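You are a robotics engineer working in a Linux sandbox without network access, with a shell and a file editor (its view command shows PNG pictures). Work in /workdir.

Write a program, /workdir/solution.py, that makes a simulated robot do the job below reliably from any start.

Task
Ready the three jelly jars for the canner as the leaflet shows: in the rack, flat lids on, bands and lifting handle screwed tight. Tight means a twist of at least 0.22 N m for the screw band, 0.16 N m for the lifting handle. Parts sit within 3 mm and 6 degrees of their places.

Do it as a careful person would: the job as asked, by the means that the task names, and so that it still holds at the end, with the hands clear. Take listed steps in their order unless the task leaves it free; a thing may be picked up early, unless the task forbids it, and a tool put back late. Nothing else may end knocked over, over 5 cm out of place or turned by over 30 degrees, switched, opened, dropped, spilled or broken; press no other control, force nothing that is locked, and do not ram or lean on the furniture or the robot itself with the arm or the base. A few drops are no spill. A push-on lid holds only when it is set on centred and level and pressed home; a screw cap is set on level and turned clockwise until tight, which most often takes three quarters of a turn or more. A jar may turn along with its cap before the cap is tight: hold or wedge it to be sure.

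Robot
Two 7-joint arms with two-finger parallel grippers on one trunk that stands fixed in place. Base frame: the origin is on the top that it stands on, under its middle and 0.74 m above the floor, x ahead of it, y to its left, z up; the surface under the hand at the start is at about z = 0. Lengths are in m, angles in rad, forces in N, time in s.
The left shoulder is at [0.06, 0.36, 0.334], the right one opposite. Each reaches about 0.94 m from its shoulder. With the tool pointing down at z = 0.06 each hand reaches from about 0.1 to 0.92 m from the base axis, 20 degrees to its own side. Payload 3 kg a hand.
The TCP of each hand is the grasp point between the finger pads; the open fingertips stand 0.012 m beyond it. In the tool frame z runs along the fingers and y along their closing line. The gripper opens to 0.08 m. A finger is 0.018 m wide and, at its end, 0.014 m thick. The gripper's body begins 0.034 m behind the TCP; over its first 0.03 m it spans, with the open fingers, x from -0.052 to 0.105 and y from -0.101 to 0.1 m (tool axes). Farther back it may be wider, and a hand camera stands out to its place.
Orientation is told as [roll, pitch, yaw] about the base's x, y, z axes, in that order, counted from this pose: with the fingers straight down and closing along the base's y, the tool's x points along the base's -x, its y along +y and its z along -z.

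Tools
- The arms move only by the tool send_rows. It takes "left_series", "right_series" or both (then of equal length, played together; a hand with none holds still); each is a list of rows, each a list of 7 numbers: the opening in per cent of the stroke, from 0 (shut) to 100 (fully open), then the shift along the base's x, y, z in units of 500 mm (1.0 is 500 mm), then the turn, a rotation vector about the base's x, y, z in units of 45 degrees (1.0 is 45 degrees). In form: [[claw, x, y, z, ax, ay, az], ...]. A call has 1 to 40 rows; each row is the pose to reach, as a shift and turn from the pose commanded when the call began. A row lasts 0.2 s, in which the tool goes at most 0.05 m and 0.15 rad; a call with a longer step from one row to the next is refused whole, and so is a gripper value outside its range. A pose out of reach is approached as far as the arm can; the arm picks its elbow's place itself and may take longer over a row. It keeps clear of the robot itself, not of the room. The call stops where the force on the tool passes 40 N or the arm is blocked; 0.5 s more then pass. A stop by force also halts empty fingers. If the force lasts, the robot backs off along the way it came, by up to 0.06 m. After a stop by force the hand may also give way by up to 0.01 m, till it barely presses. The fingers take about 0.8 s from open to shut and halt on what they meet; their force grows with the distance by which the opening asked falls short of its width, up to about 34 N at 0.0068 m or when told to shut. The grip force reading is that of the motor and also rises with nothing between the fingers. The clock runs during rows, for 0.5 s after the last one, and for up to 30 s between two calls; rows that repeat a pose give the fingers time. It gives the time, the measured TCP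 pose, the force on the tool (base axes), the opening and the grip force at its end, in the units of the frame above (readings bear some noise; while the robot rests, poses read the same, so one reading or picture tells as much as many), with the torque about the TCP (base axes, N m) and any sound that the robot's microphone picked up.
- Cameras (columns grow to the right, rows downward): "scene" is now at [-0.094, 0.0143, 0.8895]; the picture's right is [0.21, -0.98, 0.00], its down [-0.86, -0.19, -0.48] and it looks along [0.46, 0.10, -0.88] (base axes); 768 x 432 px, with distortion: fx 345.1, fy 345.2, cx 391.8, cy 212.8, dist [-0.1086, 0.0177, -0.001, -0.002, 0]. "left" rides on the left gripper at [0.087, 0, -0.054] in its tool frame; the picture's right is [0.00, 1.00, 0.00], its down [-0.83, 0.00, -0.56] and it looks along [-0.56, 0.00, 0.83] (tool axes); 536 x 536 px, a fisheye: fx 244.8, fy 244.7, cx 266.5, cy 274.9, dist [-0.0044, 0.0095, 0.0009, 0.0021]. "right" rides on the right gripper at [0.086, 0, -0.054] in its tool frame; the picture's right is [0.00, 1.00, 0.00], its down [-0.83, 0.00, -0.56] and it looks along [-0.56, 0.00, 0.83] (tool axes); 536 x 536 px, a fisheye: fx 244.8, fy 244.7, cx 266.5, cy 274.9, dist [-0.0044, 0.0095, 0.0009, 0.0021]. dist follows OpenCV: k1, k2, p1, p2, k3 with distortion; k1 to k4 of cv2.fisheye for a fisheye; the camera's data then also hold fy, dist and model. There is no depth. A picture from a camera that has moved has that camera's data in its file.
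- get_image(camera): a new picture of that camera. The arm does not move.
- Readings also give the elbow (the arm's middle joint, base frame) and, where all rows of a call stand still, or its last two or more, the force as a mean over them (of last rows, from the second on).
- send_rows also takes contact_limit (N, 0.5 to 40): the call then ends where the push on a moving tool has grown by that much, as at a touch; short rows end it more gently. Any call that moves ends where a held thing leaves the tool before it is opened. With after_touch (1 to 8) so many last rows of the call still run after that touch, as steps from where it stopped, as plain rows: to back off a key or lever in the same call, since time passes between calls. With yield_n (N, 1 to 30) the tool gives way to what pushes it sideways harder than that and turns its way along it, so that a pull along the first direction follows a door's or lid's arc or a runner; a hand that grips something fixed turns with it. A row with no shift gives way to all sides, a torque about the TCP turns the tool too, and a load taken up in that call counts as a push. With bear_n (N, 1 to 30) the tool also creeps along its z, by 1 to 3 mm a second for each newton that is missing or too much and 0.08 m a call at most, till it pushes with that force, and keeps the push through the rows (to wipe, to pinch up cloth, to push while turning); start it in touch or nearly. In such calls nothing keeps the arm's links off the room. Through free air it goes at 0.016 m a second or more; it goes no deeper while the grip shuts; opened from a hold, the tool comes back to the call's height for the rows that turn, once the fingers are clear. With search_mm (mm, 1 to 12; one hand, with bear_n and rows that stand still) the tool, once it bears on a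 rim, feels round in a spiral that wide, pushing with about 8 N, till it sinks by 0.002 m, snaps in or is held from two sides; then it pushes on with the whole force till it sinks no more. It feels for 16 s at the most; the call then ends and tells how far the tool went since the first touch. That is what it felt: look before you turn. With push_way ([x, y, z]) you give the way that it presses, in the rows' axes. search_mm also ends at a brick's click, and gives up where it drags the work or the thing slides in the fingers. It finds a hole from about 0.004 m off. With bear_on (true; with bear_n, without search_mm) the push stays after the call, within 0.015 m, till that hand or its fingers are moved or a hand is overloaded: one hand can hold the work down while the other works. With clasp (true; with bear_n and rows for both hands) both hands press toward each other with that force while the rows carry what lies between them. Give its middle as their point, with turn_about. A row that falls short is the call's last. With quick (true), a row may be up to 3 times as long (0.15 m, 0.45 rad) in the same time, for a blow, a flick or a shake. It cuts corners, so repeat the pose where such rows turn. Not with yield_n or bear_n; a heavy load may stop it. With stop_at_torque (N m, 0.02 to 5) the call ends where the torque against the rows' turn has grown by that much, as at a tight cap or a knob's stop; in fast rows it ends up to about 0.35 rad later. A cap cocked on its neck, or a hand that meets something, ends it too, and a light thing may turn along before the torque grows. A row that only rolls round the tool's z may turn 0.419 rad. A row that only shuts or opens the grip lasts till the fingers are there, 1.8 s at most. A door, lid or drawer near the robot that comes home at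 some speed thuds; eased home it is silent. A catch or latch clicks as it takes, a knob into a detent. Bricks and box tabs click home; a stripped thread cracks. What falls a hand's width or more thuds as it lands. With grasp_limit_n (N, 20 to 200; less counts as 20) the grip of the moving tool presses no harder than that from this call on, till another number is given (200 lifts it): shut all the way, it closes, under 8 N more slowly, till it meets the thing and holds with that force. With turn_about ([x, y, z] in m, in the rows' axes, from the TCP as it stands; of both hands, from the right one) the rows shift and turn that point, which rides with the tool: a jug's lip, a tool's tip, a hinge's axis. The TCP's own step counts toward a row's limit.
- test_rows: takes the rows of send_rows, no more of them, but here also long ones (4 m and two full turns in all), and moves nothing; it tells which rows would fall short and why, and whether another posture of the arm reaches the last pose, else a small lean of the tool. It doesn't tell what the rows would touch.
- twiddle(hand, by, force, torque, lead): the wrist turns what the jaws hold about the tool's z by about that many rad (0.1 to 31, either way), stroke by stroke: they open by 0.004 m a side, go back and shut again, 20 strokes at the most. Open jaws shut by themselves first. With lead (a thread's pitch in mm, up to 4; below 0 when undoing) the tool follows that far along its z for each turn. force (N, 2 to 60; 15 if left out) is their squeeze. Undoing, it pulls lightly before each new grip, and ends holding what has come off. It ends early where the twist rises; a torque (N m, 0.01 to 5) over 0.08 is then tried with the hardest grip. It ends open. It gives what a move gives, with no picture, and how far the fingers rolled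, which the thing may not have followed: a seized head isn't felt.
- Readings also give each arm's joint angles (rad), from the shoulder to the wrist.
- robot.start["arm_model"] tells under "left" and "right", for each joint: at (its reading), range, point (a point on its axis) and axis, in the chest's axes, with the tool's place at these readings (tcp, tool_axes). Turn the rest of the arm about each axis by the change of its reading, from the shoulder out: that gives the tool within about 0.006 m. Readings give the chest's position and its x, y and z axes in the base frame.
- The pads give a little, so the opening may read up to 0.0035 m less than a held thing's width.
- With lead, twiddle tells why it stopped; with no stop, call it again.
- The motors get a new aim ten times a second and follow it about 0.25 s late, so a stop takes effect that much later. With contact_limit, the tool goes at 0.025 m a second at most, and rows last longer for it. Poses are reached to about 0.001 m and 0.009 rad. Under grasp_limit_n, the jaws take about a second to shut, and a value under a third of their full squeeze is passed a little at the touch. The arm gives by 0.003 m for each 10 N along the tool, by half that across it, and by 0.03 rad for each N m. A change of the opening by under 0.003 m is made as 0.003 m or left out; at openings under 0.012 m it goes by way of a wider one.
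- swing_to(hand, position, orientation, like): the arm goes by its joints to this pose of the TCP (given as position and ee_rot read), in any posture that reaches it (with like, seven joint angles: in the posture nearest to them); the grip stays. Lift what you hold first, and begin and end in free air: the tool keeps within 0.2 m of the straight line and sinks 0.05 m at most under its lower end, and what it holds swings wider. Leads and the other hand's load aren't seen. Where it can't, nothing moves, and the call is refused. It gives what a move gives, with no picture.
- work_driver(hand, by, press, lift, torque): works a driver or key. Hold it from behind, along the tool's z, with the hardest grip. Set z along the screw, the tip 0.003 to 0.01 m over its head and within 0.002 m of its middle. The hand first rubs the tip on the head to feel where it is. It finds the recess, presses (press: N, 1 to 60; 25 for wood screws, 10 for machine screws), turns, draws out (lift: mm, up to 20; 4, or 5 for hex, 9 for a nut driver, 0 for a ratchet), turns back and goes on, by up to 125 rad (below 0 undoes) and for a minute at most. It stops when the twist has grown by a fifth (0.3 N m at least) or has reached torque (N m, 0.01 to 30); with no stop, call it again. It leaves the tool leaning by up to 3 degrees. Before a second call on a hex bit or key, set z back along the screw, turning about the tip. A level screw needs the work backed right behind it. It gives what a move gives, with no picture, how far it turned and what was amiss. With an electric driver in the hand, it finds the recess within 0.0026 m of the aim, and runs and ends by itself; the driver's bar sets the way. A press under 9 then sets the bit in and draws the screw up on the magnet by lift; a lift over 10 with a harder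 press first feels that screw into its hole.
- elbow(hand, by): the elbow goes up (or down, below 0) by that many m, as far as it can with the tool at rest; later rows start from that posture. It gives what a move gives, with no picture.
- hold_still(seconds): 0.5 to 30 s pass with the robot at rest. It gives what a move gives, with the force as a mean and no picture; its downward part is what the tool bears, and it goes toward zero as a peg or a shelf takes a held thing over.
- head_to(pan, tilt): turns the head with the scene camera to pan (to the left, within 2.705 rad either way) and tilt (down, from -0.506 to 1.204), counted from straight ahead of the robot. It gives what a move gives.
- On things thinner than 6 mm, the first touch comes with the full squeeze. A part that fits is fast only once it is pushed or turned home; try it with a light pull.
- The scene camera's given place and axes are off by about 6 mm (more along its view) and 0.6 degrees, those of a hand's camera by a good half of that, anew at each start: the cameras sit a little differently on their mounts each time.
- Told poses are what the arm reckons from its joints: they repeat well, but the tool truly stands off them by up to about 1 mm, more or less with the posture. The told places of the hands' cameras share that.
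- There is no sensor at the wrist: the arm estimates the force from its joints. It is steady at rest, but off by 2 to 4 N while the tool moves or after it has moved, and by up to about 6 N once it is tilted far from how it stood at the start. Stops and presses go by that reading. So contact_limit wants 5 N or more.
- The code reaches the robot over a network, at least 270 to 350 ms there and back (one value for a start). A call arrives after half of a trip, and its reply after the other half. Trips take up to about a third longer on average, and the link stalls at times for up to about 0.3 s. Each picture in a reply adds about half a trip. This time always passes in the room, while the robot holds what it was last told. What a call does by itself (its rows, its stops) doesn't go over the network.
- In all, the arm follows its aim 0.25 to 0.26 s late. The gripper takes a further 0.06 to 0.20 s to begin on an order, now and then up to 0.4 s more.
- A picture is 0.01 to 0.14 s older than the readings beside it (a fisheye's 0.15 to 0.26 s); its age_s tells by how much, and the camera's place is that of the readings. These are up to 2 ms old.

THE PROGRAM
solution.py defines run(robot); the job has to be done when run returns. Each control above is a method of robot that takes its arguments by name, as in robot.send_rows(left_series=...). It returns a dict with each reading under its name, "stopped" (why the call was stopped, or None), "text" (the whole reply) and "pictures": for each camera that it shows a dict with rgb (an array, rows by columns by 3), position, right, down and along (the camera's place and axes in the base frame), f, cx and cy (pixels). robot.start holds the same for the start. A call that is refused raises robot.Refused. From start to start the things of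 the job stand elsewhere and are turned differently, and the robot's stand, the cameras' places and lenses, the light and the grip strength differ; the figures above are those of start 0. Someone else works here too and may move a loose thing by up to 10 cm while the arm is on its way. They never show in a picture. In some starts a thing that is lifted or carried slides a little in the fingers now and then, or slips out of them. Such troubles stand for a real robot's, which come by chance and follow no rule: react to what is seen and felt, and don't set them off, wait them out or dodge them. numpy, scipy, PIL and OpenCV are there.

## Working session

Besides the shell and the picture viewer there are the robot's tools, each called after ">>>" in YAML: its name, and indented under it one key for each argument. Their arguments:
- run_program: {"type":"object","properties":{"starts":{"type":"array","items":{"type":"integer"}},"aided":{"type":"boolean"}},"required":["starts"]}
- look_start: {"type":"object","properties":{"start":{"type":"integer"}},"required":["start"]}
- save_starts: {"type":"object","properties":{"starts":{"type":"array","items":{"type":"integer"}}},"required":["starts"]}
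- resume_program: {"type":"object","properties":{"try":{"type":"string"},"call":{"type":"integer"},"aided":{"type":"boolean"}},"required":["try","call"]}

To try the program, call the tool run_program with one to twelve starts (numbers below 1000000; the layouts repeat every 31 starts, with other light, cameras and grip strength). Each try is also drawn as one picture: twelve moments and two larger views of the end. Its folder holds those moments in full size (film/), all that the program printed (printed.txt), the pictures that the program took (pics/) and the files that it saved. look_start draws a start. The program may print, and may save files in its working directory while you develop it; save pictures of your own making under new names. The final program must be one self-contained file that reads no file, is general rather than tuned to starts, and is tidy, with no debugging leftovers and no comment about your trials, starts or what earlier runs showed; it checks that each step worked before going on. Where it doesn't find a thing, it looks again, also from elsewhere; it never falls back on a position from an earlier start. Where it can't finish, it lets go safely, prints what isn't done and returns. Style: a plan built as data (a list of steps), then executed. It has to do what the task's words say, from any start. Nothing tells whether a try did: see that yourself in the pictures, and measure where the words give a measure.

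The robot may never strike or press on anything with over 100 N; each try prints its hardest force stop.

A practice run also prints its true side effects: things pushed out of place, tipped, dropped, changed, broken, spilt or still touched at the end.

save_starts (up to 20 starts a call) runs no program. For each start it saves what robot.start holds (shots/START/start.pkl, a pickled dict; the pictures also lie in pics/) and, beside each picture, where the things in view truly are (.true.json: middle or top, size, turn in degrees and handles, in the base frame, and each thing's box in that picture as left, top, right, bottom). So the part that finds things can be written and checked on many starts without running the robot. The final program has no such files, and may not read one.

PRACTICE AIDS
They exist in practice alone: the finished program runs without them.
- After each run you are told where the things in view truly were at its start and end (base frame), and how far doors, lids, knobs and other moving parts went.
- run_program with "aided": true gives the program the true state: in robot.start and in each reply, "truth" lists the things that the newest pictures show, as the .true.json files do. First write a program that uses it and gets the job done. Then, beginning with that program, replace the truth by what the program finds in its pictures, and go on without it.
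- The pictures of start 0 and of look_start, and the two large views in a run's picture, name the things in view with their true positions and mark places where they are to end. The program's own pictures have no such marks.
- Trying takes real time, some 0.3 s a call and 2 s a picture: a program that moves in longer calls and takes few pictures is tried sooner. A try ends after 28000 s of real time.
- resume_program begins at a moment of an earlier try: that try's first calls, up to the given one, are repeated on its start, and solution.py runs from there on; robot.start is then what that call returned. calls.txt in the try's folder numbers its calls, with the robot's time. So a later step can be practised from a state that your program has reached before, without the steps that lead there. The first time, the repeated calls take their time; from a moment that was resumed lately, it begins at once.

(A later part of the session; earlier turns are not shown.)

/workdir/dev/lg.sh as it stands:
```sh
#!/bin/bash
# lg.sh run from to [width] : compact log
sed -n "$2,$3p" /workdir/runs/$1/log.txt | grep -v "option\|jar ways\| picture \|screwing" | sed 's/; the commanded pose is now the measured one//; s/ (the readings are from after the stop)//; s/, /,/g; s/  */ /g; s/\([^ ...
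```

```bash
cd /workdir; dev/lg.sh 023_start24 436 463 210 | grep -v "route\|ERR\|placed"; echo; dev/lg.sh 023_start24 815 866 210| grep -v "route\|ERR\|placed"; echo;  dev/lg.sh 023_start4 935 1012 210| grep -v "route\|ERR\|placed" | grep "turned\|F \[[^,]*,[^,]*,[1-4][0-9]"
```

```text
 #166 r 314.6 [.4046,-.1101,.0987] [.0,-.003,-2.173] F [.9,.2,-3.5] Tz -.01 w .0693 q [.73,.14,-.09,2.64,.03,.36,-3.51] 
 #167 r 316.6 [.4041,-.1101,.0746] [-.004,.005,-2.175] F [.7,-.8,-1.2] Tz .08 w .0693 q [.71,.22,-.07,2.64,.07,.29,-3.53] 
 #168 r 318.6 [.4039,-.1101,.0744] [-.005,.004,-2.175] F [.5,-1.0,-1.2] Tz .09 w .0552 q [.71,.22,-.07,2.64,.07,.29,-3.54] 
 #169 r 320.4 [.4051,-.1094,.0735] [-.005,.012,-2.174] F [-6.5,-4.8,27.3] Tz .02 w .0552 q [.7,.22,-.06,2.64,.08,.28,-3.54] 
 #170 r 326.7 [.4055,-.1095,.0691] [.0,.003,-1.085] F [-4.9,-2.1,29.1] Tz .11 w .0552 q [1.63,.4,-.86,2.57,.82,.42,1.12] 
 turned 5.19 [('band',[.405,-.109,.064],95.0,0),('jar',[.405,-.109,.034],-82.0,0),('rack',[.352,-.11,.013],-90.0,0)]
 #171 r 328.6 [.4053,-.1095,.069] [.0,.005,-1.085] F [.6,-1.1,-.9] Tz .04 w .0703 q [1.63,.4,-.86,2.57,.82,.42,1.12] 
 #172 r 330.4 [.4037,-.11,.1303] [.0,.005,-1.085] F [.8,-1.5,-2.9] Tz .03 w .0703 q [2.01,.19,-1.32,2.63,.42,.49,1.42] 
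 #173 r 335.8 [.3889,-.1127,.1086] [.079,.016,1.543] F [-.7,-.9,-2.5] Tz .01 w .0703 q [1.09,.1,-.44,2.64,.18,.49,-1.04] 
 #174 r 340.2 [.4052,-.1094,.1401] [.0,.0,-2.105] F [1.5,-.7,-2.4] Tz .0 w .0703 q [.69,.01,-.06,2.64,.0,.48,-3.55] 
 #176 r 342.2 [.4042,-.1093,.095] [.0,.0,-2.107] F [1.0,-.1,-3.4] Tz .07 w .0703 q [.68,.15,-.05,2.64,.02,.35,-3.56] 
 #177 r 344.2 [.4038,-.1083,.0702] [.0,.0,-2.107] F [-1.0,-.1,-.9] Tz .19 w .0703 q [.67,.23,-.04,2.63,.03,.28,-3.57] 
 #178 r 346.2 [.4039,-.1085,.0703] [-.002,.002,-2.107] F [-.7,-.6,-.5] Tz .16 w .0546 q [.67,.23,-.03,2.63,.03,.28,-3.57] 
 #179 r 348.0 [.4058,-.1084,.0695] [-.005,.005,-2.108] F [-6.4,-6.8,27.2] Tz .11 w .0546 q [.66,.23,-.02,2.63,.04,.28,-3.58] 
 #180 r 350.9 [.4054,-.1089,.0678] [.002,.006,2.267] F [-4.8,-8.9,26.7] Tz .08 w .0546 q [1.04,.26,-.35,2.62,.29,.3,-1.84] 
 turned 7.10 [('band',[.405,-.108,.062],-15.0,0),('jar',[.405,-.108,.034],-81.0,0),('rack',[.353,-.11,.013],-90.0,0)]
 #181 r 356.1 [.4053,-.1085,.0675] [.002,-.003,1.243] F [-.8,-1.6,.1] Tz .13 w .0546 q [1.21,.28,-.49,2.61,.46,.31,-.95] ['stops so far: 1,the hardest at 40 N','stopped in row 22 (right hand): the force on the 
 turned 8.13 [('band',[.406,-.108,.062],-74.0,0),('jar',[.405,-.108,.034],-87.0,0),('rack',[.353,-.109,.013],-90.0,0)]
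TROUBLE turning the band was stopped: stopped in row 22 (right hand): the force on the tool passed its limit at 40 N

STEP screw band of jar 2 tight
 #300 r 611.4 [.3483,-.0847,.2108] [.0,.267,2.185] F [-.8,-.6,-1.3] Tz .17 w .0693 q [.84,-.22,.0,2.65,-.37,.8,-1.08] ['stops so far: 5,the hardest at 40 N']
 #301 r 615.7 [.3304,-.0642,.1436] [.0,-.004,-2.042] F [.6,-1.4,-1.3] Tz .15 w .0693 q [.6,-.06,.24,2.72,.03,.48,-3.43] ['stops so far: 5,the hardest at 40 N']
 #303 r 617.6 [.3326,-.0609,.0998] [-.001,.003,-2.044] F [-1.1,-1.1,-1.6] Tz .13 w .0693 q [.58,.09,.23,2.71,-.06,.34,-3.37] ['stops so far: 5,the hardest at 40 N']
 #304 r 619.9 [.3323,-.0613,.0734] [-.001,.002,-2.044] F [.8,-.7,-.2] Tz .03 w .0693 q [.55,.19,.25,2.7,-.17,.26,-3.29] ['stops so far: 5,the hardest at 40 N']
 #305 r 621.8 [.3324,-.0612,.0736] [-.003,.003,-2.044] F [1.0,-.6,-.2] Tz .02 w .0552 q [.54,.19,.25,2.7,-.16,.26,-3.29] ['stops so far: 5,the hardest at 40 N']
 #306 r 623.7 [.333,-.0605,.0698] [.0,.009,-2.044] F [-5.4,-7.7,29.4] Tz .07 w .0552 q [.55,.2,.24,2.7,-.19,.24,-3.27] ['stops so far: 5,the hardest at 40 N']
 #307 r 627.2 [.3325,-.0622,.0679] [.003,-.003,1.78] F [-4.9,-9.5,26.7] Tz .17 w .0552 q [1.04,.2,-.18,2.7,.17,.25,-1.08] ['stops so far: 5,the hardest at 40 N']
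 turned 7.11 [('band',[.332,-.059,.062],-53.0,0),('jar',[.332,-.06,.034],-110.0,0),('rack',[.355,-.107,.013],-93.0,0)]
 #308 r 638.0 [.3323,-.0578,.0659] [.024,-.009,-.112] F [-4.9,-1.0,28.4] Tz .15 w .0552 q [1.41,.25,-.47,2.68,.5,.24,.58] ['stops so far: 5,the hardest at 40 N']
 turned 9.00 [('band',[.335,-.058,.061],-161.0,0),('jar',[.335,-.058,.034],-160.0,0),('rack',[.357,-.105,.013],-94.0,0)]
 #309 r 644.7 [.3337,-.0572,.066] [.026,.005,-.96] F [-2.6,3.8,26.2] Tz .19 w .0552 q [1.59,.28,-.62,2.66,.64,.27,1.33] ['stops so far: 5,the hardest at 40 N']
 turned 9.85 [('band',[.336,-.059,.062],150.0,0),('jar',[.336,-.059,.034],152.0,0),('rack',[.357,-.105,.013],-94.0,0)]
 #310 r 646.9 [.3338,-.0573,.0663] [.028,.005,-.962] F [.5,-.8,-1.6] Tz .15 w .0703 q [1.59,.28,-.62,2.66,.64,.27,1.34] ['stops so far: 5,the hardest at 40 N']
 #311 r 648.6 [.3317,-.0623,.1254] [.002,.001,-.967] F [.6,-.7,-2.7] Tz .01 w .0703 q [1.84,.0,-1.0,2.72,.02,.42,1.78] ['stops so far: 5,the hardest at 40 N']
 #312 r 652.8 [.4512,-.2767,.2977] [-.112,.079,-.876] F [.1,-.7,-1.9] Tz .05 w .0703 q [.99,-.45,-.74,2.48,-.29,1.16,1.33] ['stops so far: 5,the hardest at 40 N']
 #313 r 656.0 [.44,-.5604,.3397] [.0,.004,-1.575] F [1.5,-.7,-1.5] Tz .04 w .0703 q [-.3,-.37,-.17,2.43,-.07,1.07,1.14] ['stops so far: 5,the hardest at 40 N']
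 #314 l 662.8 [.2849,-.1448,.6004] [-.869,.028,.894] F [-.4,1.9,-1.3] Tz -.06 w .0706 q [.22,-.62,.8,2.12,.21,.64,1.9] ['stops so far: 5,the hardest at 40 N']
 #315 l 665.2 [.2931,-.1582,.2402] [.105,-.466,-.209] F [.8,1.5,-.2] Tz -.2 w .0706 q [.62,.17,.64,2.19,-.79,.83,1.61] ['stops so far: 5,the hardest at 40 N']
 #316 l 668.3 [.3334,-.0575,.1382] [-.002,.0,1.168] F [.3,-.6,-.6] Tz .01 w .0706 q [1.7,.24,-.69,2.4,.29,.57,1.95] ['stops so far: 5,the hardest at 40 N']
 #318 l 670.3 [.3346,-.0568,.0925] [.002,-.002,1.168] F [.8,.5,.5] Tz .05 w .0706 q [1.62,.37,-.58,2.38,.43,.49,1.85] ['stops so far: 5,the hardest at 40 N']
 #319 l 672.4 [.3336,-.0585,.0689] [.0,-.002,1.168] F [1.4,.1,1.1] Tz .14 w .0706 q [1.57,.43,-.52,2.36,.5,.45,1.81] ['stops so far: 5,the hardest at 40 N']
 #320 l 674.5 [.3337,-.0587,.0685] [.002,-.002,1.168] F [1.4,.6,1.1] Tz .1 w .0548 q [1.57,.43,-.52,2.36,.5,.45,1.8] ['stops so far: 5,the hardest at 40 N']
 #321 l 676.4 [.3349,-.0601,.0671] [-.004,.007,1.17] F [.7,1.9,25.2] Tz -.02 w .0546 q [1.56,.44,-.5,2.36,.51,.44,1.79] ['stops so far: 5,the hardest at 40 N']
 #322 l 678.8 [.3349,-.0601,.0672] [-.002,.004,.974] F [-.5,.0,1.7] Tz -.02 w .0546 q [1.52,.43,-.47,2.36,.47,.43,1.63] ['stops so far: 5,the hardest at 40 N','stopped in row 5 (left hand): the torque grew by t
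 turned 10.04 [('band',[.335,-.06,.062],137.0,0),('jar',[.335,-.06,.034],139.0,0),('rack',[.357,-.106,.013],-94.0,0)]
 #323 l 680.8 [.3351,-.0602,.067] [.0,.005,.974] F [-5.7,7.6,27.5] Tz -.04 w .0546 q [1.51,.43,-.46,2.36,.47,.44,1.63] ['stops so far: 5,the hardest at 40 N']
 #324 l 682.4 [.3354,-.0601,.0672] [.0,.007,.885] F [-.2,.6,2.1] Tz .02 w .0546 q [1.49,.42,-.44,2.36,.45,.43,1.55] ['stops so far: 5,the hardest at 40 N','stopped in row 3 (left hand): the torque grew by the a
 turned 10.13 [('band',[.336,-.06,.062],132.0,0),('jar',[.336,-.06,.034],134.0,0),('rack',[.357,-.106,.013],-94.0,0)]
 #325 l 683.9 [.3354,-.06,.0671] [.0,.007,.883] F [.2,-.3,-.6] Tz .0 w .0695 q [1.49,.42,-.44,2.36,.45,.43,1.55] ['stops so far: 5,the hardest at 40 N']
 #326 l 685.5 [.3352,-.0598,.1366] [-.002,.007,.883] F [1.1,1.1,-.9] Tz -.13 w .0695 q [1.58,.24,-.57,2.39,.25,.56,1.69] ['stops so far: 5,the hardest at 40 N']

 #373 r 791.4 [.4056,.1915,.0738] [.0,.0,-1.382] F [-2.8,-8.1,27.9] Tz .3 w .0551 q [.28,.91,.83,1.75,-.86,.88,-3.4] 
 #374 r 797.6 [.4059,.1931,.0643] [.0,-.007,-.302] F [-5.2,-7.8,27.0] Tz .17 w .0547 q [1.1,.69,-.1,1.8,.09,.66,1.26] 
 turned 5.20 [('band',[.406,.193,.064],-28.0,0),('jar',[.406,.193,.034],119.0,0),('rack',[.353,.191,.013],-89.0,0)]
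 #383 r 819.1 [.4066,.193,.0695] [.002,.004,-1.517] F [-5.8,-9.8,29.1] Tz .13 w .0545 q [.39,.84,.69,1.76,-.72,.8,-3.33] 
 #384 r 822.0 [.4078,.1935,.0626] [-.002,.002,2.857] F [-3.4,-3.6,22.8] Tz .04 w .0544 q [.66,.74,.37,1.78,-.4,.7,-1.6] 
 turned 7.11 [('band',[.407,.194,.062],-140.0,0),('jar',[.407,.194,.034],117.0,0),('rack',[.354,.192,.013],-89.0,0)]
 turned 8.01 [('band',[.407,.195,.062],168.0,0),('jar',[.406,.194,.034],114.0,0),('rack',[.354,.193,.013],-89.0,0)]
 #386 r 829.9 [.4082,.1951,.0614] [-.021,-.007,1.958] F [-6.1,-8.0,26.3] Tz .09 w .0547 q [.82,.71,.21,1.79,-.24,.64,-.8] 
 #387 r 833.0 [.4086,.1957,.0612] [-.023,-.009,1.719] F [-5.3,-8.5,29.0] Tz .23 w .0547 q [.86,.71,.16,1.79,-.19,.64,-.58] 
 turned 8.25 [('band',[.408,.196,.062],155.0,0),('jar',[.408,.196,.034],101.0,0),('rack',[.355,.194,.013],-89.0,0)]
 #388 r 843.0 [.4087,.1959,.0613] [-.019,-.005,-.185] F [-2.7,-2.0,27.8] Tz .32 w .0547 q [1.19,.72,-.2,1.76,.18,.7,1.09] 
 turned 10.16 [('band',[.408,.196,.062],46.0,0),('jar',[.408,.196,.034],-7.0,0),('rack',[.355,.195,.013],-90.0,0)]
 #389 r 844.8 [.4088,.1956,.0613] [-.021,-.007,-.431] F [-1.5,-2.5,26.8] Tz .25 w .0547 q [1.23,.73,-.24,1.75,.23,.7,1.3] 
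 turned 10.40 [('band',[.408,.196,.061],32.0,0),('jar',[.408,.196,.034],-21.0,0),('rack',[.356,.195,.013],-90.0,0)]
 #398 r 865.9 [.4099,.1976,.0674] [.0,.005,-1.517] F [-6.5,-7.9,27.7] Tz .04 w .0551 q [.41,.86,.68,1.73,-.71,.81,-3.34] 
 turned 11.17 [('band',[.409,.198,.062],-5.0,0),('jar',[.409,.198,.034],-59.0,0),('rack',[.357,.196,.013],-89.0,0)]
 #400 r 874.0 [.4117,.2004,.0438] [.002,.012,-2.277] F [-5.1,-10.0,28.7] Tz .18 w .0536 q [.53,.85,.53,1.72,-.61,.73,-2.63] 
 #401 r 876.8 [.4126,.2007,.0438] [.007,.016,-2.522] F [-2.7,-6.3,26.5] Tz .32 w .0536 q [.57,.84,.48,1.72,-.57,.72,-2.4] 
 turned 11.41 [('band',[.41,.199,.061],-18.0,0),('jar',[.41,.199,.034],-72.0,0),('rack',[.357,.197,.013],-89.0,0)]
 #402 r 887.6 [.4119,.2003,.035] [-.004,.002,1.864] F [-3.9,-6.9,26.8] Tz .24 w .0533 q [.87,.78,.16,1.73,-.19,.64,-.74] 
 turned 13.31 [('band',[.411,.203,.061],-119.0,0),('jar',[.411,.203,.034],-173.0,0),('rack',[.359,.201,.013],-89.0,0)]
 #403 r 896.8 [.4117,.2045,.0351] [.003,-.007,-.033] F [-4.2,.1,28.9] Tz .18 w .0533 q [1.19,.79,-.19,1.72,.22,.64,.92] 
 turned 15.20 [('band',[.413,.204,.061],132.0,0),('jar',[.413,.204,.034],79.0,0),('rack',[.36,.205,.013],-91.0,0)]
 #404 r 899.3 [.4122,.2048,.0353] [.007,-.004,-.434] F [-1.3,3.9,27.6] Tz .33 w .0533 q [1.26,.8,-.26,1.71,.31,.66,1.26] 
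 turned 15.61 [('band',[.414,.204,.062],109.0,0),('jar',[.414,.204,.034],56.0,0),('rack',[.36,.205,.013],-91.0,0)]
```

```bash
cd /workdir; wc -l dev/src/*; cat dev/src/00_head* dev/src/05_const* dev/src/10_geometry* dev/src/20_arm*
```

```text
    10 dev/src/00_head.py
    10 dev/src/05_const.py
   141 dev/src/10_geometry.py
   130 dev/src/20_arm.py
   140 dev/src/30_camera.py
   148 dev/src/32_fit.py
    99 dev/src/34_rack.py
    98 dev/src/35_table.py
   233 dev/src/36_things.py
   262 dev/src/40_world.py
   317 dev/src/50_hand.py
   450 dev/src/60_job.py
    38 dev/src/devlog.py
  2076 total
"""Ready three jelly jars for the canner: into the rack, lids on, bands and lifting handle tight."""

from collections import namedtuple
from functools import cached_property

import cv2
import numpy as np
from scipy.optimize import least_squares
from scipy.spatial.transform import Rotation

# --------------------------------------------------------------------------- sizes (m)

STROKE = 0.08
ROW_SHIFT, ROW_TURN = 0.5, np.pi / 4.0
FELT_CHROMA = (-0.08, -0.33)
RACK_RADIUS, RACK_FLOOR, CUP_SPREAD, CUP_RIM, HOLE_SPREAD = 0.086, 0.003, 0.0522, 0.026, 0.0161
BOARD_TOP, PEDESTAL_TOP = 0.012, 0.027
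CARRY_HEIGHT = 0.085
TWIST = 0.3

# --------------------------------------------------------------------------- geometry

X, Y, Z = np.eye(3)
TOOL_DOWN = np.diag([-1.0, 1.0, -1.0])


def unit(v):
    v = np.asarray(v, float)
    return v / (np.linalg.norm(v, axis=-1, keepdims=True) + 1e-12)


def angle_between(a, b):
    return np.arccos(np.clip(np.sum(unit(a) * unit(b), -1), -1.0, 1.0))


def frame(position=(0.0, 0.0, 0.0), axes=np.eye(3)):
    """Homogeneous transform(s) from a position and a matrix whose columns are the axes."""
    position, axes = np.asarray(position, float), np.asarray(axes, float)
    out = np.zeros(np.broadcast_shapes(position.shape[:-1], axes.shape[:-2]) + (4, 4))
    out[..., :3, :3], out[..., :3, 3], out[..., 3, 3] = axes, position, 1.0
    return out


def inverse(pose):
    back = np.swapaxes(pose[..., :3, :3], -1, -2)
    return frame(-(back @ pose[..., :3, 3:])[..., 0], back)


def carry(pose, points):
    """Points (n, 3) of a frame, or of a stack of frames, in the parent frame."""
    return np.asarray(points, float) @ np.swapaxes(pose[..., :3, :3], -1, -2) + pose[..., None, :3, 3]


def spin(axis, angle, through=(0.0, 0.0, 0.0)):
    """Transform(s) that turn by angle about the line through a point along a unit axis."""
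    x, y, z = axis
    cross = np.array([[0.0, -z, y], [z, 0.0, -x], [-y, x, 0.0]])
    angle = np.asarray(angle, float)[..., None, None]
    axes = np.eye(3) + np.sin(angle) * cross + (1.0 - np.cos(angle)) * (cross @ cross)
    through = np.asarray(through, float)
    return frame(through - axes @ through, axes)


def shifted(pose, by):
    return frame(by) @ pose


def level_pose(x, y, yaw):
    return shifted(spin(Z, yaw), (x, y, 0.0))


def along(position, axis):
    """The frame at a position whose z is the given axis, turned as little as possible."""
    axis = unit(axis)
    hinge = np.cross(Z, axis)
    hinge = unit(hinge) if np.linalg.norm(hinge) > 1e-9 else X
    return shifted(spin(hinge, angle_between(Z, axis)), position)


def facing(pose, y):
    """The same place and z axis, with the y axis as near as may be to the given direction."""
    x = np.cross(y, pose[:3, 2])
    x = unit(x) if np.linalg.norm(x) > 1e-6 else pose[:3, 0]
    return frame(pose[:3, 3], np.stack([x, np.cross(pose[:3, 2], x), pose[:3, 2]], -1))


def backed(poses, by):
    """Tool pose(s) drawn back along the fingers."""
    return poses @ frame(-by * Z)


def tilt_of(poses):
    return angle_between(poses[..., :3, 2], Z)


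def twist(start, goal):
    """Shift and rotation vector, in the parent's axes, that lead from one pose to another."""
    return goal[:3, 3] - start[:3, 3], Rotation.from_matrix(goal[:3, :3] @ start[:3, :3].T).as_rotvec()


def nudge(change):
    """The transform of six numbers: a shift and a rotation vector."""
    return frame(change[:3], Rotation.from_rotvec(change[3:]).as_matrix())


def ring(radius, height, count):
    angle = np.linspace(0.0, 2.0 * np.pi, count, endpoint=False)
    return np.stack([radius * np.cos(angle), radius * np.sin(angle), np.full(count, height)], -1)


def circle(count):
    return np.linspace(-np.pi, np.pi, count, endpoint=False)


def grid(*axes):
    return np.stack(np.meshgrid(*axes, indexing="ij"), -1).reshape(-1, len(axes))


class Solid:
    """A box (three half sizes) or a cylinder along z (radius and half height), with rounded edges."""

    def __init__(self, pose, half, rounding=0.0):
        self.pose, self.half, self.rounding = pose, np.asarray(half, float), rounding
        self.bound = np.linalg.norm(self.half) + rounding

    def distance(self, points):
        local = np.abs((points - self.pose[:3, 3]) @ self.pose[:3, :3])
        if len(self.half) == 2:
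            local = np.stack([np.hypot(local[..., 0], local[..., 1]), local[..., 2]], -1)
        local = local - self.half
        outside = np.sqrt(np.sum(np.maximum(local, 0.0) ** 2, -1))
        return outside + np.minimum(local.max(-1), 0.0) - self.rounding


def block(low, high):
    low, high = np.asarray(low, float), np.asarray(high, float)
    return Solid(frame((low + high) / 2.0), (high - low) / 2.0)


def capsule(a, b, radius):
    return Solid(along((a + b) / 2.0, b - a), (0.0, np.linalg.norm(b - a) / 2.0), radius)


def swollen(solids, by):
    return [Solid(solid.pose, solid.half, solid.rounding + by) for solid in solids]


def clearance(points, solids, radii=0.0, most=0.08):
    """Least distance (up to most) of each set of balls, points[..., ball, xyz], from the solids."""
    least = np.full(points.shape[:-2], most)
    if least.size:
        flat = points.reshape(-1, 3)
        low, high = flat.min(0), flat.max(0)
        reach = most + np.max(radii)
        for solid in solids:
            centre = solid.pose[:3, 3]
            if np.linalg.norm(centre - np.clip(centre, low, high)) < solid.bound + reach:
                least = np.minimum(least, (solid.distance(points) - radii).min(-1))
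    return least


# --------------------------------------------------------------------------- the arm's model

def turn_between(axis, a, b):
    """Angle about a unit axis that takes the vector(s) a to b."""
    return np.arctan2(np.cross(a, b) @ axis, np.sum(a * b, -1) - (a @ axis) * (b @ axis))


def two_turns(outer, inner, a, b):
    """Both angle pairs about two square axes, inner first, that take a to b (nan where none does)."""
    on_outer, on_inner = b @ outer, a @ inner
    rest = np.sum(a * a, -1) - on_outer ** 2 - on_inner ** 2
    side = np.sqrt(np.where(rest >= 0.0, rest, np.nan)) * np.array([[1.0], [-1.0]])
    middle = on_outer[:, None] * outer + on_inner[:, None] * inner + side[..., None] * np.cross(outer, inner)
    return turn_between(outer, middle, b).ravel(), turn_between(inner, a, middle).ravel()


def hand_points(opening):
    """Points on the fingers and on the gripper's body with its camera (tool frame), and a margin for each."""
    fingers = [(x, side * (opening / 2.0 + out), z)
               for z, thick in ((0.012, 0.014), (0.0, 0.015), (-0.012, 0.02), (-0.024, 0.027))
               for x in (-0.009, 0.0, 0.009) for out in (0.0, thick) for side in (-1.0, 1.0)]
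    across = np.linspace(-0.1, 0.1, 11)
    body = np.vstack([grid((-0.028, 0.0, 0.028), across, (-0.036,)), grid((-0.031, 0.031), across, (-0.065, -0.1)),
                      grid((-0.051,), (-0.025, 0.0, 0.025), (-0.048, -0.07, -0.095)),
                      grid((0.055, 0.08, 0.103), (-0.018, 0.0, 0.018), (-0.036, -0.08))])
    return np.vstack([fingers, body]), np.repeat([0.0, 0.004], [len(fingers), len(body)])


class Chain:
    """Kinematics of one arm, with balls that cover its links."""

    def __init__(self, model, chest):
        axis, point = unit(model["axis"]), np.array(model["point"]) + chest
        tool = frame(np.array(model["tcp"]) + chest, Rotation.from_matrix(np.transpose(model["tool_axes"])).as_matrix())
        for j in range(6, -1, -1):
            back = spin(axis[j], -model["at"][j], point[j])
            axis[j + 1:], point[j + 1:], tool = axis[j + 1:] @ back[:3, :3].T, carry(back, point[j + 1:]), back @ tool
        self.axis, self.point, self.tool = axis, point, tool
        self.low, self.high = np.array(model["range"]).T
        self.shoulder, upper, elbow, self.wrist = point[0], point[2], point[3], point[5]
        fore = self.wrist + axis[4] * ((elbow - self.wrist) @ axis[4])
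        flange, palm = carry(tool, [(0.0, 0.0, -0.27), (0.0, 0.0, -0.12)])
        self.bones = [(2, (self.shoulder + upper) / 2.0, upper, 0.065),
                      (3, elbow - 0.06 * axis[3], elbow + 0.06 * axis[3], 0.065),
                      (4, fore + 0.15 * (self.wrist - fore), fore + 0.75 * (self.wrist - fore), 0.065),
                      (4, self.wrist - 0.07 * axis[5], self.wrist + 0.07 * axis[5], 0.055),
                      (6, flange, palm, 0.047)]
        self.radii = np.repeat([bone[3] for bone in self.bones], 4)

    def links(self, q):
        poses = [spin(self.axis[0], q[..., 0], self.point[0])]
        for j in range(1, 7):
            poses.append(poses[-1] @ spin(self.axis[j], q[..., j], self.point[j]))
        return poses

    def place(self, q):
        """Tool pose(s) and the centres of the links' balls at the joint angles q."""
        links = self.links(q)
        balls = [carry(links[j], np.linspace(a, b, 4)) for j, a, b, _ in self.bones]
        return links[6] @ self.tool, np.concatenate(balls, -2)

    def column(self):
        """The fixed foot and the shoulder."""
        foot = self.shoulder * (1.0, 1.0, 0.0)
        return [block(foot + (-0.15, -0.09, 0.0), foot + (0.0, 0.09, 0.13)),
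                Solid(frame(foot), (0.07, 0.2)),
                capsule(foot + 0.26 * Z, self.shoulder, 0.1)]

    def solids(self, q):
        """The whole arm as an obstacle."""
        tool, balls = self.place(q)
        limbs = [capsule(balls[4 * i], balls[4 * i + 3], bone[3]) for i, bone in enumerate(self.bones)]
        hand = [Solid(tool @ frame((0.0, 0.0, -0.045)), (0.032, 0.1, 0.057)),
                Solid(tool @ frame((0.026, 0.0, -0.065)), (0.08, 0.025, 0.032))]
        return self.column() + limbs + hand

    def margin(self, q):
        return np.minimum(q - self.low, self.high - q).min(-1)

    def slopes(self, q):
        """Tool pose(s), and how the tool shifts and turns with each joint."""
        links = np.stack(self.links(q), -3)
        tool, turned = links[..., 6, :, :] @ self.tool, links[..., :3, :3]
        axes, pivots = (turned @ self.axis[..., None])[..., 0], (turned @ self.point[..., None])[..., 0]
        levers = tool[..., None, :3, 3] - pivots - links[..., :3, 3]
        return tool, np.swapaxes(np.concatenate([np.cross(axes, levers), axes], -1), -1, -2)

    def agility(self, q):
        """Near zero in postures from which the tool cannot move every way."""
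        return np.linalg.svd(self.slopes(q)[1], compute_uv=False)[..., -1]

    def follow(self, q, pose):
        """The posture in which rows leave the arm at a nearby pose, moving its joints least; None if out of reach."""
        start = q
        for _ in range(6):
            tool, slopes = self.slopes(q)
            miss = np.concatenate(twist(tool, pose))
            if np.linalg.norm(miss) < 0.001:
                return q if np.linalg.norm(q - start) < 0.8 else None
            q = q + np.linalg.pinv(slopes, 0.005) @ miss
        return None

    def postures(self, poses, last=None):
        """All postures that reach the poses, for a set of angles of the last joint: (pose index, q)."""
        axis, point = self.axis, self.point
        if last is None:
            last = np.linspace(self.low[6] + 0.12, self.high[6] - 0.12, 48)
        last = np.broadcast_to(last, (len(poses), np.shape(last)[-1]))
        index, q7 = np.repeat(np.arange(len(poses)), last.shape[1]), last.ravel()
        sixth = (poses @ inverse(self.tool))[index] @ spin(axis[6], -q7, point[6])
        shoulder = carry(inverse(sixth), [self.shoulder])[:, 0] - self.wrist
        upper, fore = self.shoulder - point[3], self.wrist - point[3]
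        cosine = (upper @ upper + fore @ fore - np.sum(shoulder ** 2, -1)) / (
            2.0 * np.linalg.norm(upper) * np.linalg.norm(fore))
        q4 = turn_between(axis[3], fore, upper) - np.arccos(np.where(np.abs(cosine) < 1.0, cosine, np.nan))
        q4 = np.mod(q4, 2.0 * np.pi)
        keep = (q4 > self.low[3]) & (q4 < self.high[3])
        index, q4, q7, sixth, shoulder = index[keep], q4[keep], q7[keep], sixth[keep], shoulder[keep]
        bent = carry(spin(axis[3], -q4, point[3]), [self.shoulder])[:, 0] - self.wrist
        q5, q6 = two_turns(axis[4], axis[5], shoulder, bent)
        index, q4, q7, sixth = np.tile(index, 2), np.tile(q4, 2), np.tile(q7, 2), np.tile(sixth, (2, 1, 1))
        third = (sixth @ spin(axis[5], -q6) @ spin(axis[4], -q5) @ spin(axis[3], -q4))[:, :3, :3]
        q1, q2 = two_turns(axis[0], axis[1], np.tile(axis[2], (len(third), 1)), third @ axis[2])
        rest = (spin(axis[1], -q2) @ spin(axis[0], -q1))[:, :3, :3] @ np.tile(third, (2, 1, 1))
        q3 = turn_between(axis[2], axis[1], rest @ axis[1])
        q = np.stack([q1, q2, q3, *(np.tile(v, 2) for v in (q4, q5, q6, q7))], -1)
        keep = self.margin(q) > 0.0
        return np.tile(index, 2)[keep], q[keep]
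```

```bash
cd /workdir; cat dev/src/50_hand*
```

```text
# --------------------------------------------------------------------------- one arm at work

Move = namedtuple("Move", "cost hand way q opening grip", defaults=[None])

ROLL_STEP = 0.2


def lifted(poses, points):
    """Pose(s) raised, if need be, till the given points of the tool frame are at carrying height."""
    short = CARRY_HEIGHT - carry(poses, points)[..., 2].min(-1)
    return shifted(poses, np.maximum(short, 0.0)[..., None] * Z)


def find_path(start, goal, advance):
    """Grows a tree from each end till they meet. advance(a, b) tells how far the straight way is clear."""
    chance, trees = np.random.default_rng(0), ([[start]], [[goal]])
    for tries in range(400):
        spread = 0.25 + tries / 500.0 if tries else 0.0
        target = start + chance.random() * (goal - start) + spread * chance.normal(size=len(start))
        for tree in trees[::(-1) ** tries]:
            branch = min(tree, key=lambda branch: np.linalg.norm(branch[-1] - target))
            target = advance(branch[-1], target)
            tree.append(branch + [target])
        if trees[0][-1][-1] is trees[1][-1][-1]:
            path, ahead = [start], trees[0][-1][1:] + trees[1][-1][-2::-1]
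            while ahead:
                last = next((k for k in range(len(ahead) - 1, 0, -1) if advance(path[-1], ahead[k]) is ahead[k]), 0)
                path, ahead = path + [ahead[last]], ahead[last + 1:]
            return path[1:]
    return None


class Hand:
    """Moves one arm clear of everything known, and keeps its last readings."""

    def __init__(self, robot, side, world):
        self.robot, self.side, self.world = robot, side, world
        self.chain = Chain(robot.start["arm_model"][side], np.array(robot.start["chest position"]))
        self.other = None
        self.opening = STROKE
        self.held, self.held_width = None, 0.0
        self.grip = self.sighted_grip = None
        self.read(robot.start)
        self.rest, self.parked = self.q, False
        self.mount = inverse(self.pose) @ camera_pose(robot.start["pictures"][side])
        self.felt, self.calibrated = None, False
        self.refused = []

    def read(self, reply):
        side = self.side
        axes = Rotation.from_euler("xyz", reply[side + "_ee_rot"]).as_matrix() @ TOOL_DOWN
        self.pose = frame(reply[side + "_position"], axes)
        self.q = np.array(reply[side + "_joint angles"], float)
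        self.width = reply[side + "_grip_width"]
        self.stopped, self.clock = reply["stopped"], reply["clock"]
        log_reply(side, reply)  # dev

    def command(self, control, **arguments):
        """Calls the robot, and notices if what the hand held is gone."""
        self.read(control(**arguments))
        self.parked = False
        if self.held and self.width < self.held_width - 0.008:
            name, self.held = self.held.kind.name, None
            raise Trouble(f"the {name} is no longer between the fingers")

    def outline(self):
        """Points of the gripper and of what it holds, in the tool frame."""
        points = hand_points(max(self.width, self.opening))[0]
        return np.vstack([points, carry(self.grip, self.held.kind.points())]) if self.held else points

    # ---- planning

    def surroundings(self, without=()):
        return self.world.solids(without) + swollen(self.other.chain.solids(self.other.rest), 0.015)

    def column(self):
        return swollen(self.chain.column(), 0.028)

    def arm_gap(self, q, solids):
        """The room that the links have, beyond the distance that the robot keeps from itself."""
        balls, radii = self.chain.place(q)[1], self.chain.radii
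        others = solids + swollen(self.other.chain.solids(self.other.rest), 0.036)
        return np.minimum(clearance(balls, others, radii), clearance(balls[..., 8:, :], self.column(), radii[8:] + 0.008))

    def tightness(self, poses, opening, without=(), slack=0.0):
        """A cost for how near the gripper comes to things at each pose; infinite where it may touch them."""
        points, margins = hand_points(opening)
        points, ground = carry(poses, points), self.world.ground()
        low = clearance(points, ground, margins, 0.005) + slack
        cost = np.where(low > 0.0004, 2.0 * (1.0 - ramp(low, 0.0, 0.005)) ** 2, np.inf)
        others = self.surroundings(without)[len(ground):] + self.column()
        near = clearance(points[low > 0.0004], others, margins, 0.015) + slack
        cost[low > 0.0004] += np.where(near > 0.0015, 5.0 * (1.0 - ramp(near, 0.0, 0.015)) ** 2, np.inf)
        return cost

    def rank(self, poses, costs, solids, last=None):
        """The poses in reach, best first, each with its best posture: (cost, pose index, q)."""
        index, q = self.chain.postures(poses, last)
        margin = self.chain.margin(q)
        index, q, margin = index[margin > 0.1], q[margin > 0.1], margin[margin > 0.1]
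        cost = (costs[index] + 8.0 * np.maximum(0.4 - margin, 0.0) + 0.5 * np.abs(q[:, 2]) + 0.4 * np.abs(q[:, 4])
                + np.abs(q - self.q) @ (0.3, 0.3, 0.3, 0.3, 0.2, 0.2, 0.1))
        for refused in self.refused:
            cost += 20.0 * (np.linalg.norm((q - refused)[:, :6], axis=1) < 0.4)
        best = np.argsort(cost)[:2500]
        index, q, gap = index[best], q[best], self.arm_gap(q[best], solids)
        cost = cost[best] + 30.0 * np.maximum(0.05 - gap, 0.0) + 50.0 * np.maximum(0.11 - self.chain.agility(q), 0.0)
        cost[gap < 0.005] = np.inf
        order = np.argsort(cost)
        first = order[np.sort(np.unique(index[order], return_index=True)[1])]
        return [(cost[k], index[k], q[k]) for k in first if np.isfinite(cost[k])]

    def follow(self, q, poses, solids):
        """The postures in which rows take the tool on through the poses, as far as the arm can go."""
        postures = []
        for pose in poses:
            q = self.chain.follow(q, pose)
            if q is None or self.chain.margin(q) < 0.06 or self.chain.agility(q) < 0.05:
                break
            if self.arm_gap(q[None], solids)[0] < 0.0:
                break
            postures.append(q)
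        return postures

    def rolled(self, q, pose, sense, solids):
        """The postures through which the upright tool can turn clockwise (sense 1) or the other way (-1)."""
        return self.follow(q, spin(Z, -sense * ROLL_STEP * np.arange(1, 28), pose[:3, 3]) @ pose, solids)[:-1]

    def plan(self, goals, costs, way_of, opening, without=()):
        """The best Move that takes the tool along the way to one of the goals and off again, or None."""
        costs = costs + self.tightness(goals, opening, without)
        best = np.argsort(costs)[:300]
        best = best[np.isfinite(costs[best])]
        if not len(best):
            return None
        ways, solids = np.stack(way_of(goals[best]), 1), self.surroundings(without)
        costs = costs[best] + 0.5 * self.tightness(ways, opening, without).max(1)
        for cost, k, q in self.rank(ways[:, 0], costs, solids)[:12]:
            if len(self.follow(q, ways[k], solids)) == len(ways[k]):
                return Move(cost, self, ways[k], q, opening)
        return None

    def spare_room(self, q, solids):
        """For each posture, what is left beyond the margins at the hand, under it, at the links and at the joints."""
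        points = carry(self.chain.place(q)[0], self.outline())
        return np.stack([clearance(points, solids) - 0.02, clearance(points, [TRAVEL_FLOOR] + self.column()),
                         self.arm_gap(q, solids) - 0.01, 0.1 * (self.chain.margin(q) - 0.12)], -1)

    def route(self, goal):
        """Postures that lead from here to the goal, keeping the margins as far as both ends do; None if none do."""
        solids = self.surroundings()
        least = np.minimum(self.spare_room(np.array([self.q, goal]), solids).min(0), 0.0) - 0.003

        def advance(a, b):
            q = np.linspace(a, b, int(np.abs(b - a).max() / 0.06) + 3)
            clear = (self.spare_room(q, solids) > least).all(-1)
            return b if clear.all() else q[int(0.7 * np.argmin(clear))]

        return find_path(self.q, goal, advance)

    # ---- moving

    def swing(self, pose, q):
        self.command(self.robot.swing_to, hand=self.side, position=pose[:3, 3].tolist(), like=q.tolist(),
                     orientation=Rotation.from_matrix(pose[:3, :3] @ TOOL_DOWN).as_euler("xyz").tolist())
        self.expect(pose, 0.01)

    def travel(self, pose, q):
        """Goes through free air to a pose in the given posture; tells whether there was a way."""
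        route = self.route(q)
        log("route", self.side, pose[:3, 3], q.round(2), route and len(route))  # dev
        try:
            for leg in route or ():
                for via in np.linspace(self.q, leg, int(np.abs(leg - self.q)[:6].max() / 1.4) + 2)[1:]:
                    self.swing(pose if np.allclose(via, q) else self.chain.place(via)[0], via)
        except self.robot.Refused:
            log("REFUSED", self.q.round(2), via.round(2))  # dev
            route = None
            self.leave_column()
        if route is None:
            self.refused.append(q)
        return route is not None

    def leave_column(self):
        """The robot starts no swing close by its own parts, so the hand goes forward from there."""
        points, ahead = self.outline(), shifted(self.pose, 0.03 * X + 0.01 * Z)
        near = clearance(carry(self.pose, points), self.column() + self.other.column()) < 0.02
        if near and clearance(carry(ahead, points), self.world.solids()) > 0.01:
            self.glide(ahead, tolerance=0.03)

    def expect(self, pose, tolerance):
        shift, turn = twist(self.pose, pose)
        if self.stopped or np.linalg.norm(shift) > tolerance or np.linalg.norm(turn) > 0.06:
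            raise Trouble(f"the {self.side} hand did not get where it was sent ({self.stopped or 'it fell short'})")

    def go_to_best(self, poses, costs, gap=0.02):
        """Travels to the best of the poses that is clear and in reach; tells whether there was one."""
        solids = self.surroundings()
        clear = clearance(carry(poses, self.outline()), swollen(solids, gap) + self.column()) > 0.0
        poses = poses[clear]
        return any(self.travel(poses[k], q) for _, k, q in self.rank(poses, costs[clear], solids)[:5])

    def send(self, shifts, turns=None, **options):
        """Sends rows, given as shifts and rotation vectors from the present pose."""
        turns = np.zeros_like(shifts) if turns is None else turns
        claw = np.full((len(shifts), 1), 100.0 * self.opening / STROKE)
        rows = np.hstack([claw, shifts / ROW_SHIFT, turns / ROW_TURN])
        self.command(self.robot.send_rows, **{self.side + "_series": rows.tolist()}, **options)

    def glide(self, pose, pace=0.03, tolerance=0.004, **options):
        """Moves the tool straight to a pose, by at most pace metres a row."""
        shift, turn = twist(self.pose, pose)
        count = min(int(max(np.linalg.norm(shift) / pace, np.linalg.norm(turn) / 0.12)) + 1, 39)
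        shares = np.append(np.arange(1, count + 1) / count, 1.0)[:, None]
        self.send(shares * shift, shares * turn, **options)
        self.expect(pose, tolerance)

    def reach(self, pose):
        """Goes slowly into a grasp; a touch just short of it is near enough."""
        try:
            self.glide(pose, 0.005, contact_limit=12.0)
        except Trouble:
            if np.linalg.norm(twist(self.pose, pose)[0]) > 0.003:
                raise
            self.glide(backed(self.pose, 0.002))

    def rise(self, by=0.0):
        """Goes straight up by that much, and in any case to carrying height."""
        self.glide(lifted(shifted(self.pose, by * Z), self.outline()), 0.025, 0.02)

    def roll(self, by, pace, **options):
        """Turns the upright tool clockwise as seen from above, or back if by is below zero; tells how far it went."""
        before, count, sense = self.pose, int(abs(by) / pace) + 1, np.sign(by)
        self.send(np.zeros((count, 3)), np.outer(np.arange(1, count + 1) / count, -by * Z), **options)
        return sense * (np.mod(turn_between(-sense * Z, before[:3, 0], self.pose[:3, 0]) + 0.3, 2.0 * np.pi) - 0.3)

    def room_to_roll(self, sense):
        return ROLL_STEP * len(self.rolled(self.q, self.pose, sense, self.world.room()))

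    def bear(self, force, gap=0.0, **options):
        """Creeps down across a gap till the tool presses with that force."""
        self.send(np.zeros((int(gap / 0.0016) + 5, 3)), bear_n=force, push_way=[0.0, 0.0, -1.0], **options)

    def set_fingers(self, opening):
        if opening != self.opening:
            self.opening = opening
            self.send(np.zeros((2, 3)))

    def shut_on(self, kind, tool):
        """Closes the fingers and checks by their opening that they hold the thing."""
        self.set_fingers(0.0)
        if not -0.006 < self.width - kind.width(tool) < 0.003:
            self.set_fingers(min(self.width + 0.014, STROKE))
            raise Trouble(f"the fingers did not close on the {kind.name}")

    def let_go(self):
        """Opens a little and draws the fingers off."""
        self.held = None
        self.set_fingers(min(self.width + 0.014, STROKE))
        self.glide(backed(self.pose, 0.04), 0.02, 0.02)

    # ---- looking

    def look(self):
        picture = self.robot.get_image(camera=self.side)["pictures"][self.side]
        keep_picture(self, picture)  # dev
        return View(picture, self.pose @ self.mount, self.pose, self.width, self.felt)

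    def look_from(self, target, distance, heading, lean=0.0, leeway=0.8):
        """A picture of a point, along about the given heading; none if there is no such place."""
        headings, leans = heading + np.linspace(-leeway, leeway, 9), np.radians([-15.0, 0.0, 15.0, 30.0])
        sight = self.mount[:3, 3] + distance * self.mount[:3, 2]
        poses = frame(target) @ spin(Z, headings)[:, None] @ spin(Y, leans) @ frame(axes=TOOL_DOWN) @ frame(-sight)
        costs = 1.5 * np.abs(headings - heading)[:, None] + 4.0 * np.abs(leans - lean)
        return [self.look()] if self.go_to_best(poses.reshape(-1, 4, 4), costs.ravel()) else []

    def sight_held(self, view, grips):
        """The held thing's pose in the tool frame as the camera sees it, and how well that fits."""
        kind, axes = self.held.kind, self.pose[:3, :3].T
        tips = lambda pose: (axes[1], np.cross(axes[1], pose[:3, 2])) if kind in (LID, BAND) else (axes[1],)
        pose, score = best_fit([view], kind, self.pose @ grips, motions=lambda pose: free_motions(pose, axes, tips(pose)))
        return inverse(self.pose) @ pose, score

    def hold(self, thing, grip):
        """Notes how a thing sits in the fingers, and how it looks there."""
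        self.held, self.held_width, self.grip = thing, self.width, grip
        self.sighted_grip, score = self.sight_held(self.look(), [grip])
        log("     hold", describe(grip), "sighted", describe(self.sighted_grip), "%.2f" % score)  # dev
        check(thing.kind.name + " by touch", self.pose @ self.grip, self.pose)  # dev
        if score < 0.7 * thing.kind.least_fit:
            self.sighted_grip = grip

    def follow_slip(self, view):
        """Sees whether the held thing has slid in the fingers, and leaves it out of the view. Tells if it shows."""
        kind, down = self.held.kind, -self.pose[2, :3]
        stays = agreement([view], kind, self.pose @ self.sighted_grip)
        sighted, score = self.sight_held(view, [shifted(spin(Y, np.radians(pitch)) @ self.sighted_grip, sag * down)
                                                for pitch in (0.0, -9.0, 9.0) for sag in (0.0, 0.007)])
        log("     grip", kind.name, "was", describe(self.sighted_grip), "%.2f" % stays, "now", describe(sighted), "%.2f" % score)  # dev
        check(kind.name + " by touch", self.pose @ self.grip, self.pose)  # dev
        if score > max(stays + 0.2, 0.7 * kind.least_fit):
            slid = facing(sighted, Y) @ inverse(facing(self.sighted_grip, Y))
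            self.grip, self.sighted_grip = slid @ self.grip, sighted
            check(kind.name + " after SLIP", self.pose @ self.grip, self.pose)  # dev
        view.cover(carry(self.pose @ self.grip, kind.points()))
        return score > 0.7 * kind.least_fit

    def park(self):
        """Waits out at its own side, with the hand high."""
        if not self.parked:
            out = np.sign(self.chain.shoulder[1])
            spots = grid((0.36, 0.44), out * np.array([0.56, 0.48, 0.4, 0.32, 0.24]), (0.34,))
            poses = frame(spots, TOOL_DOWN)[:, None] @ spin(Z, np.radians([-90.0, 0.0, 90.0]))
            self.go_to_best(poses.reshape(-1, 4, 4), np.repeat(-12.0 * np.abs(spots[:, 1]), 3), gap=0.04)
            self.rest, self.parked = self.q, True
```

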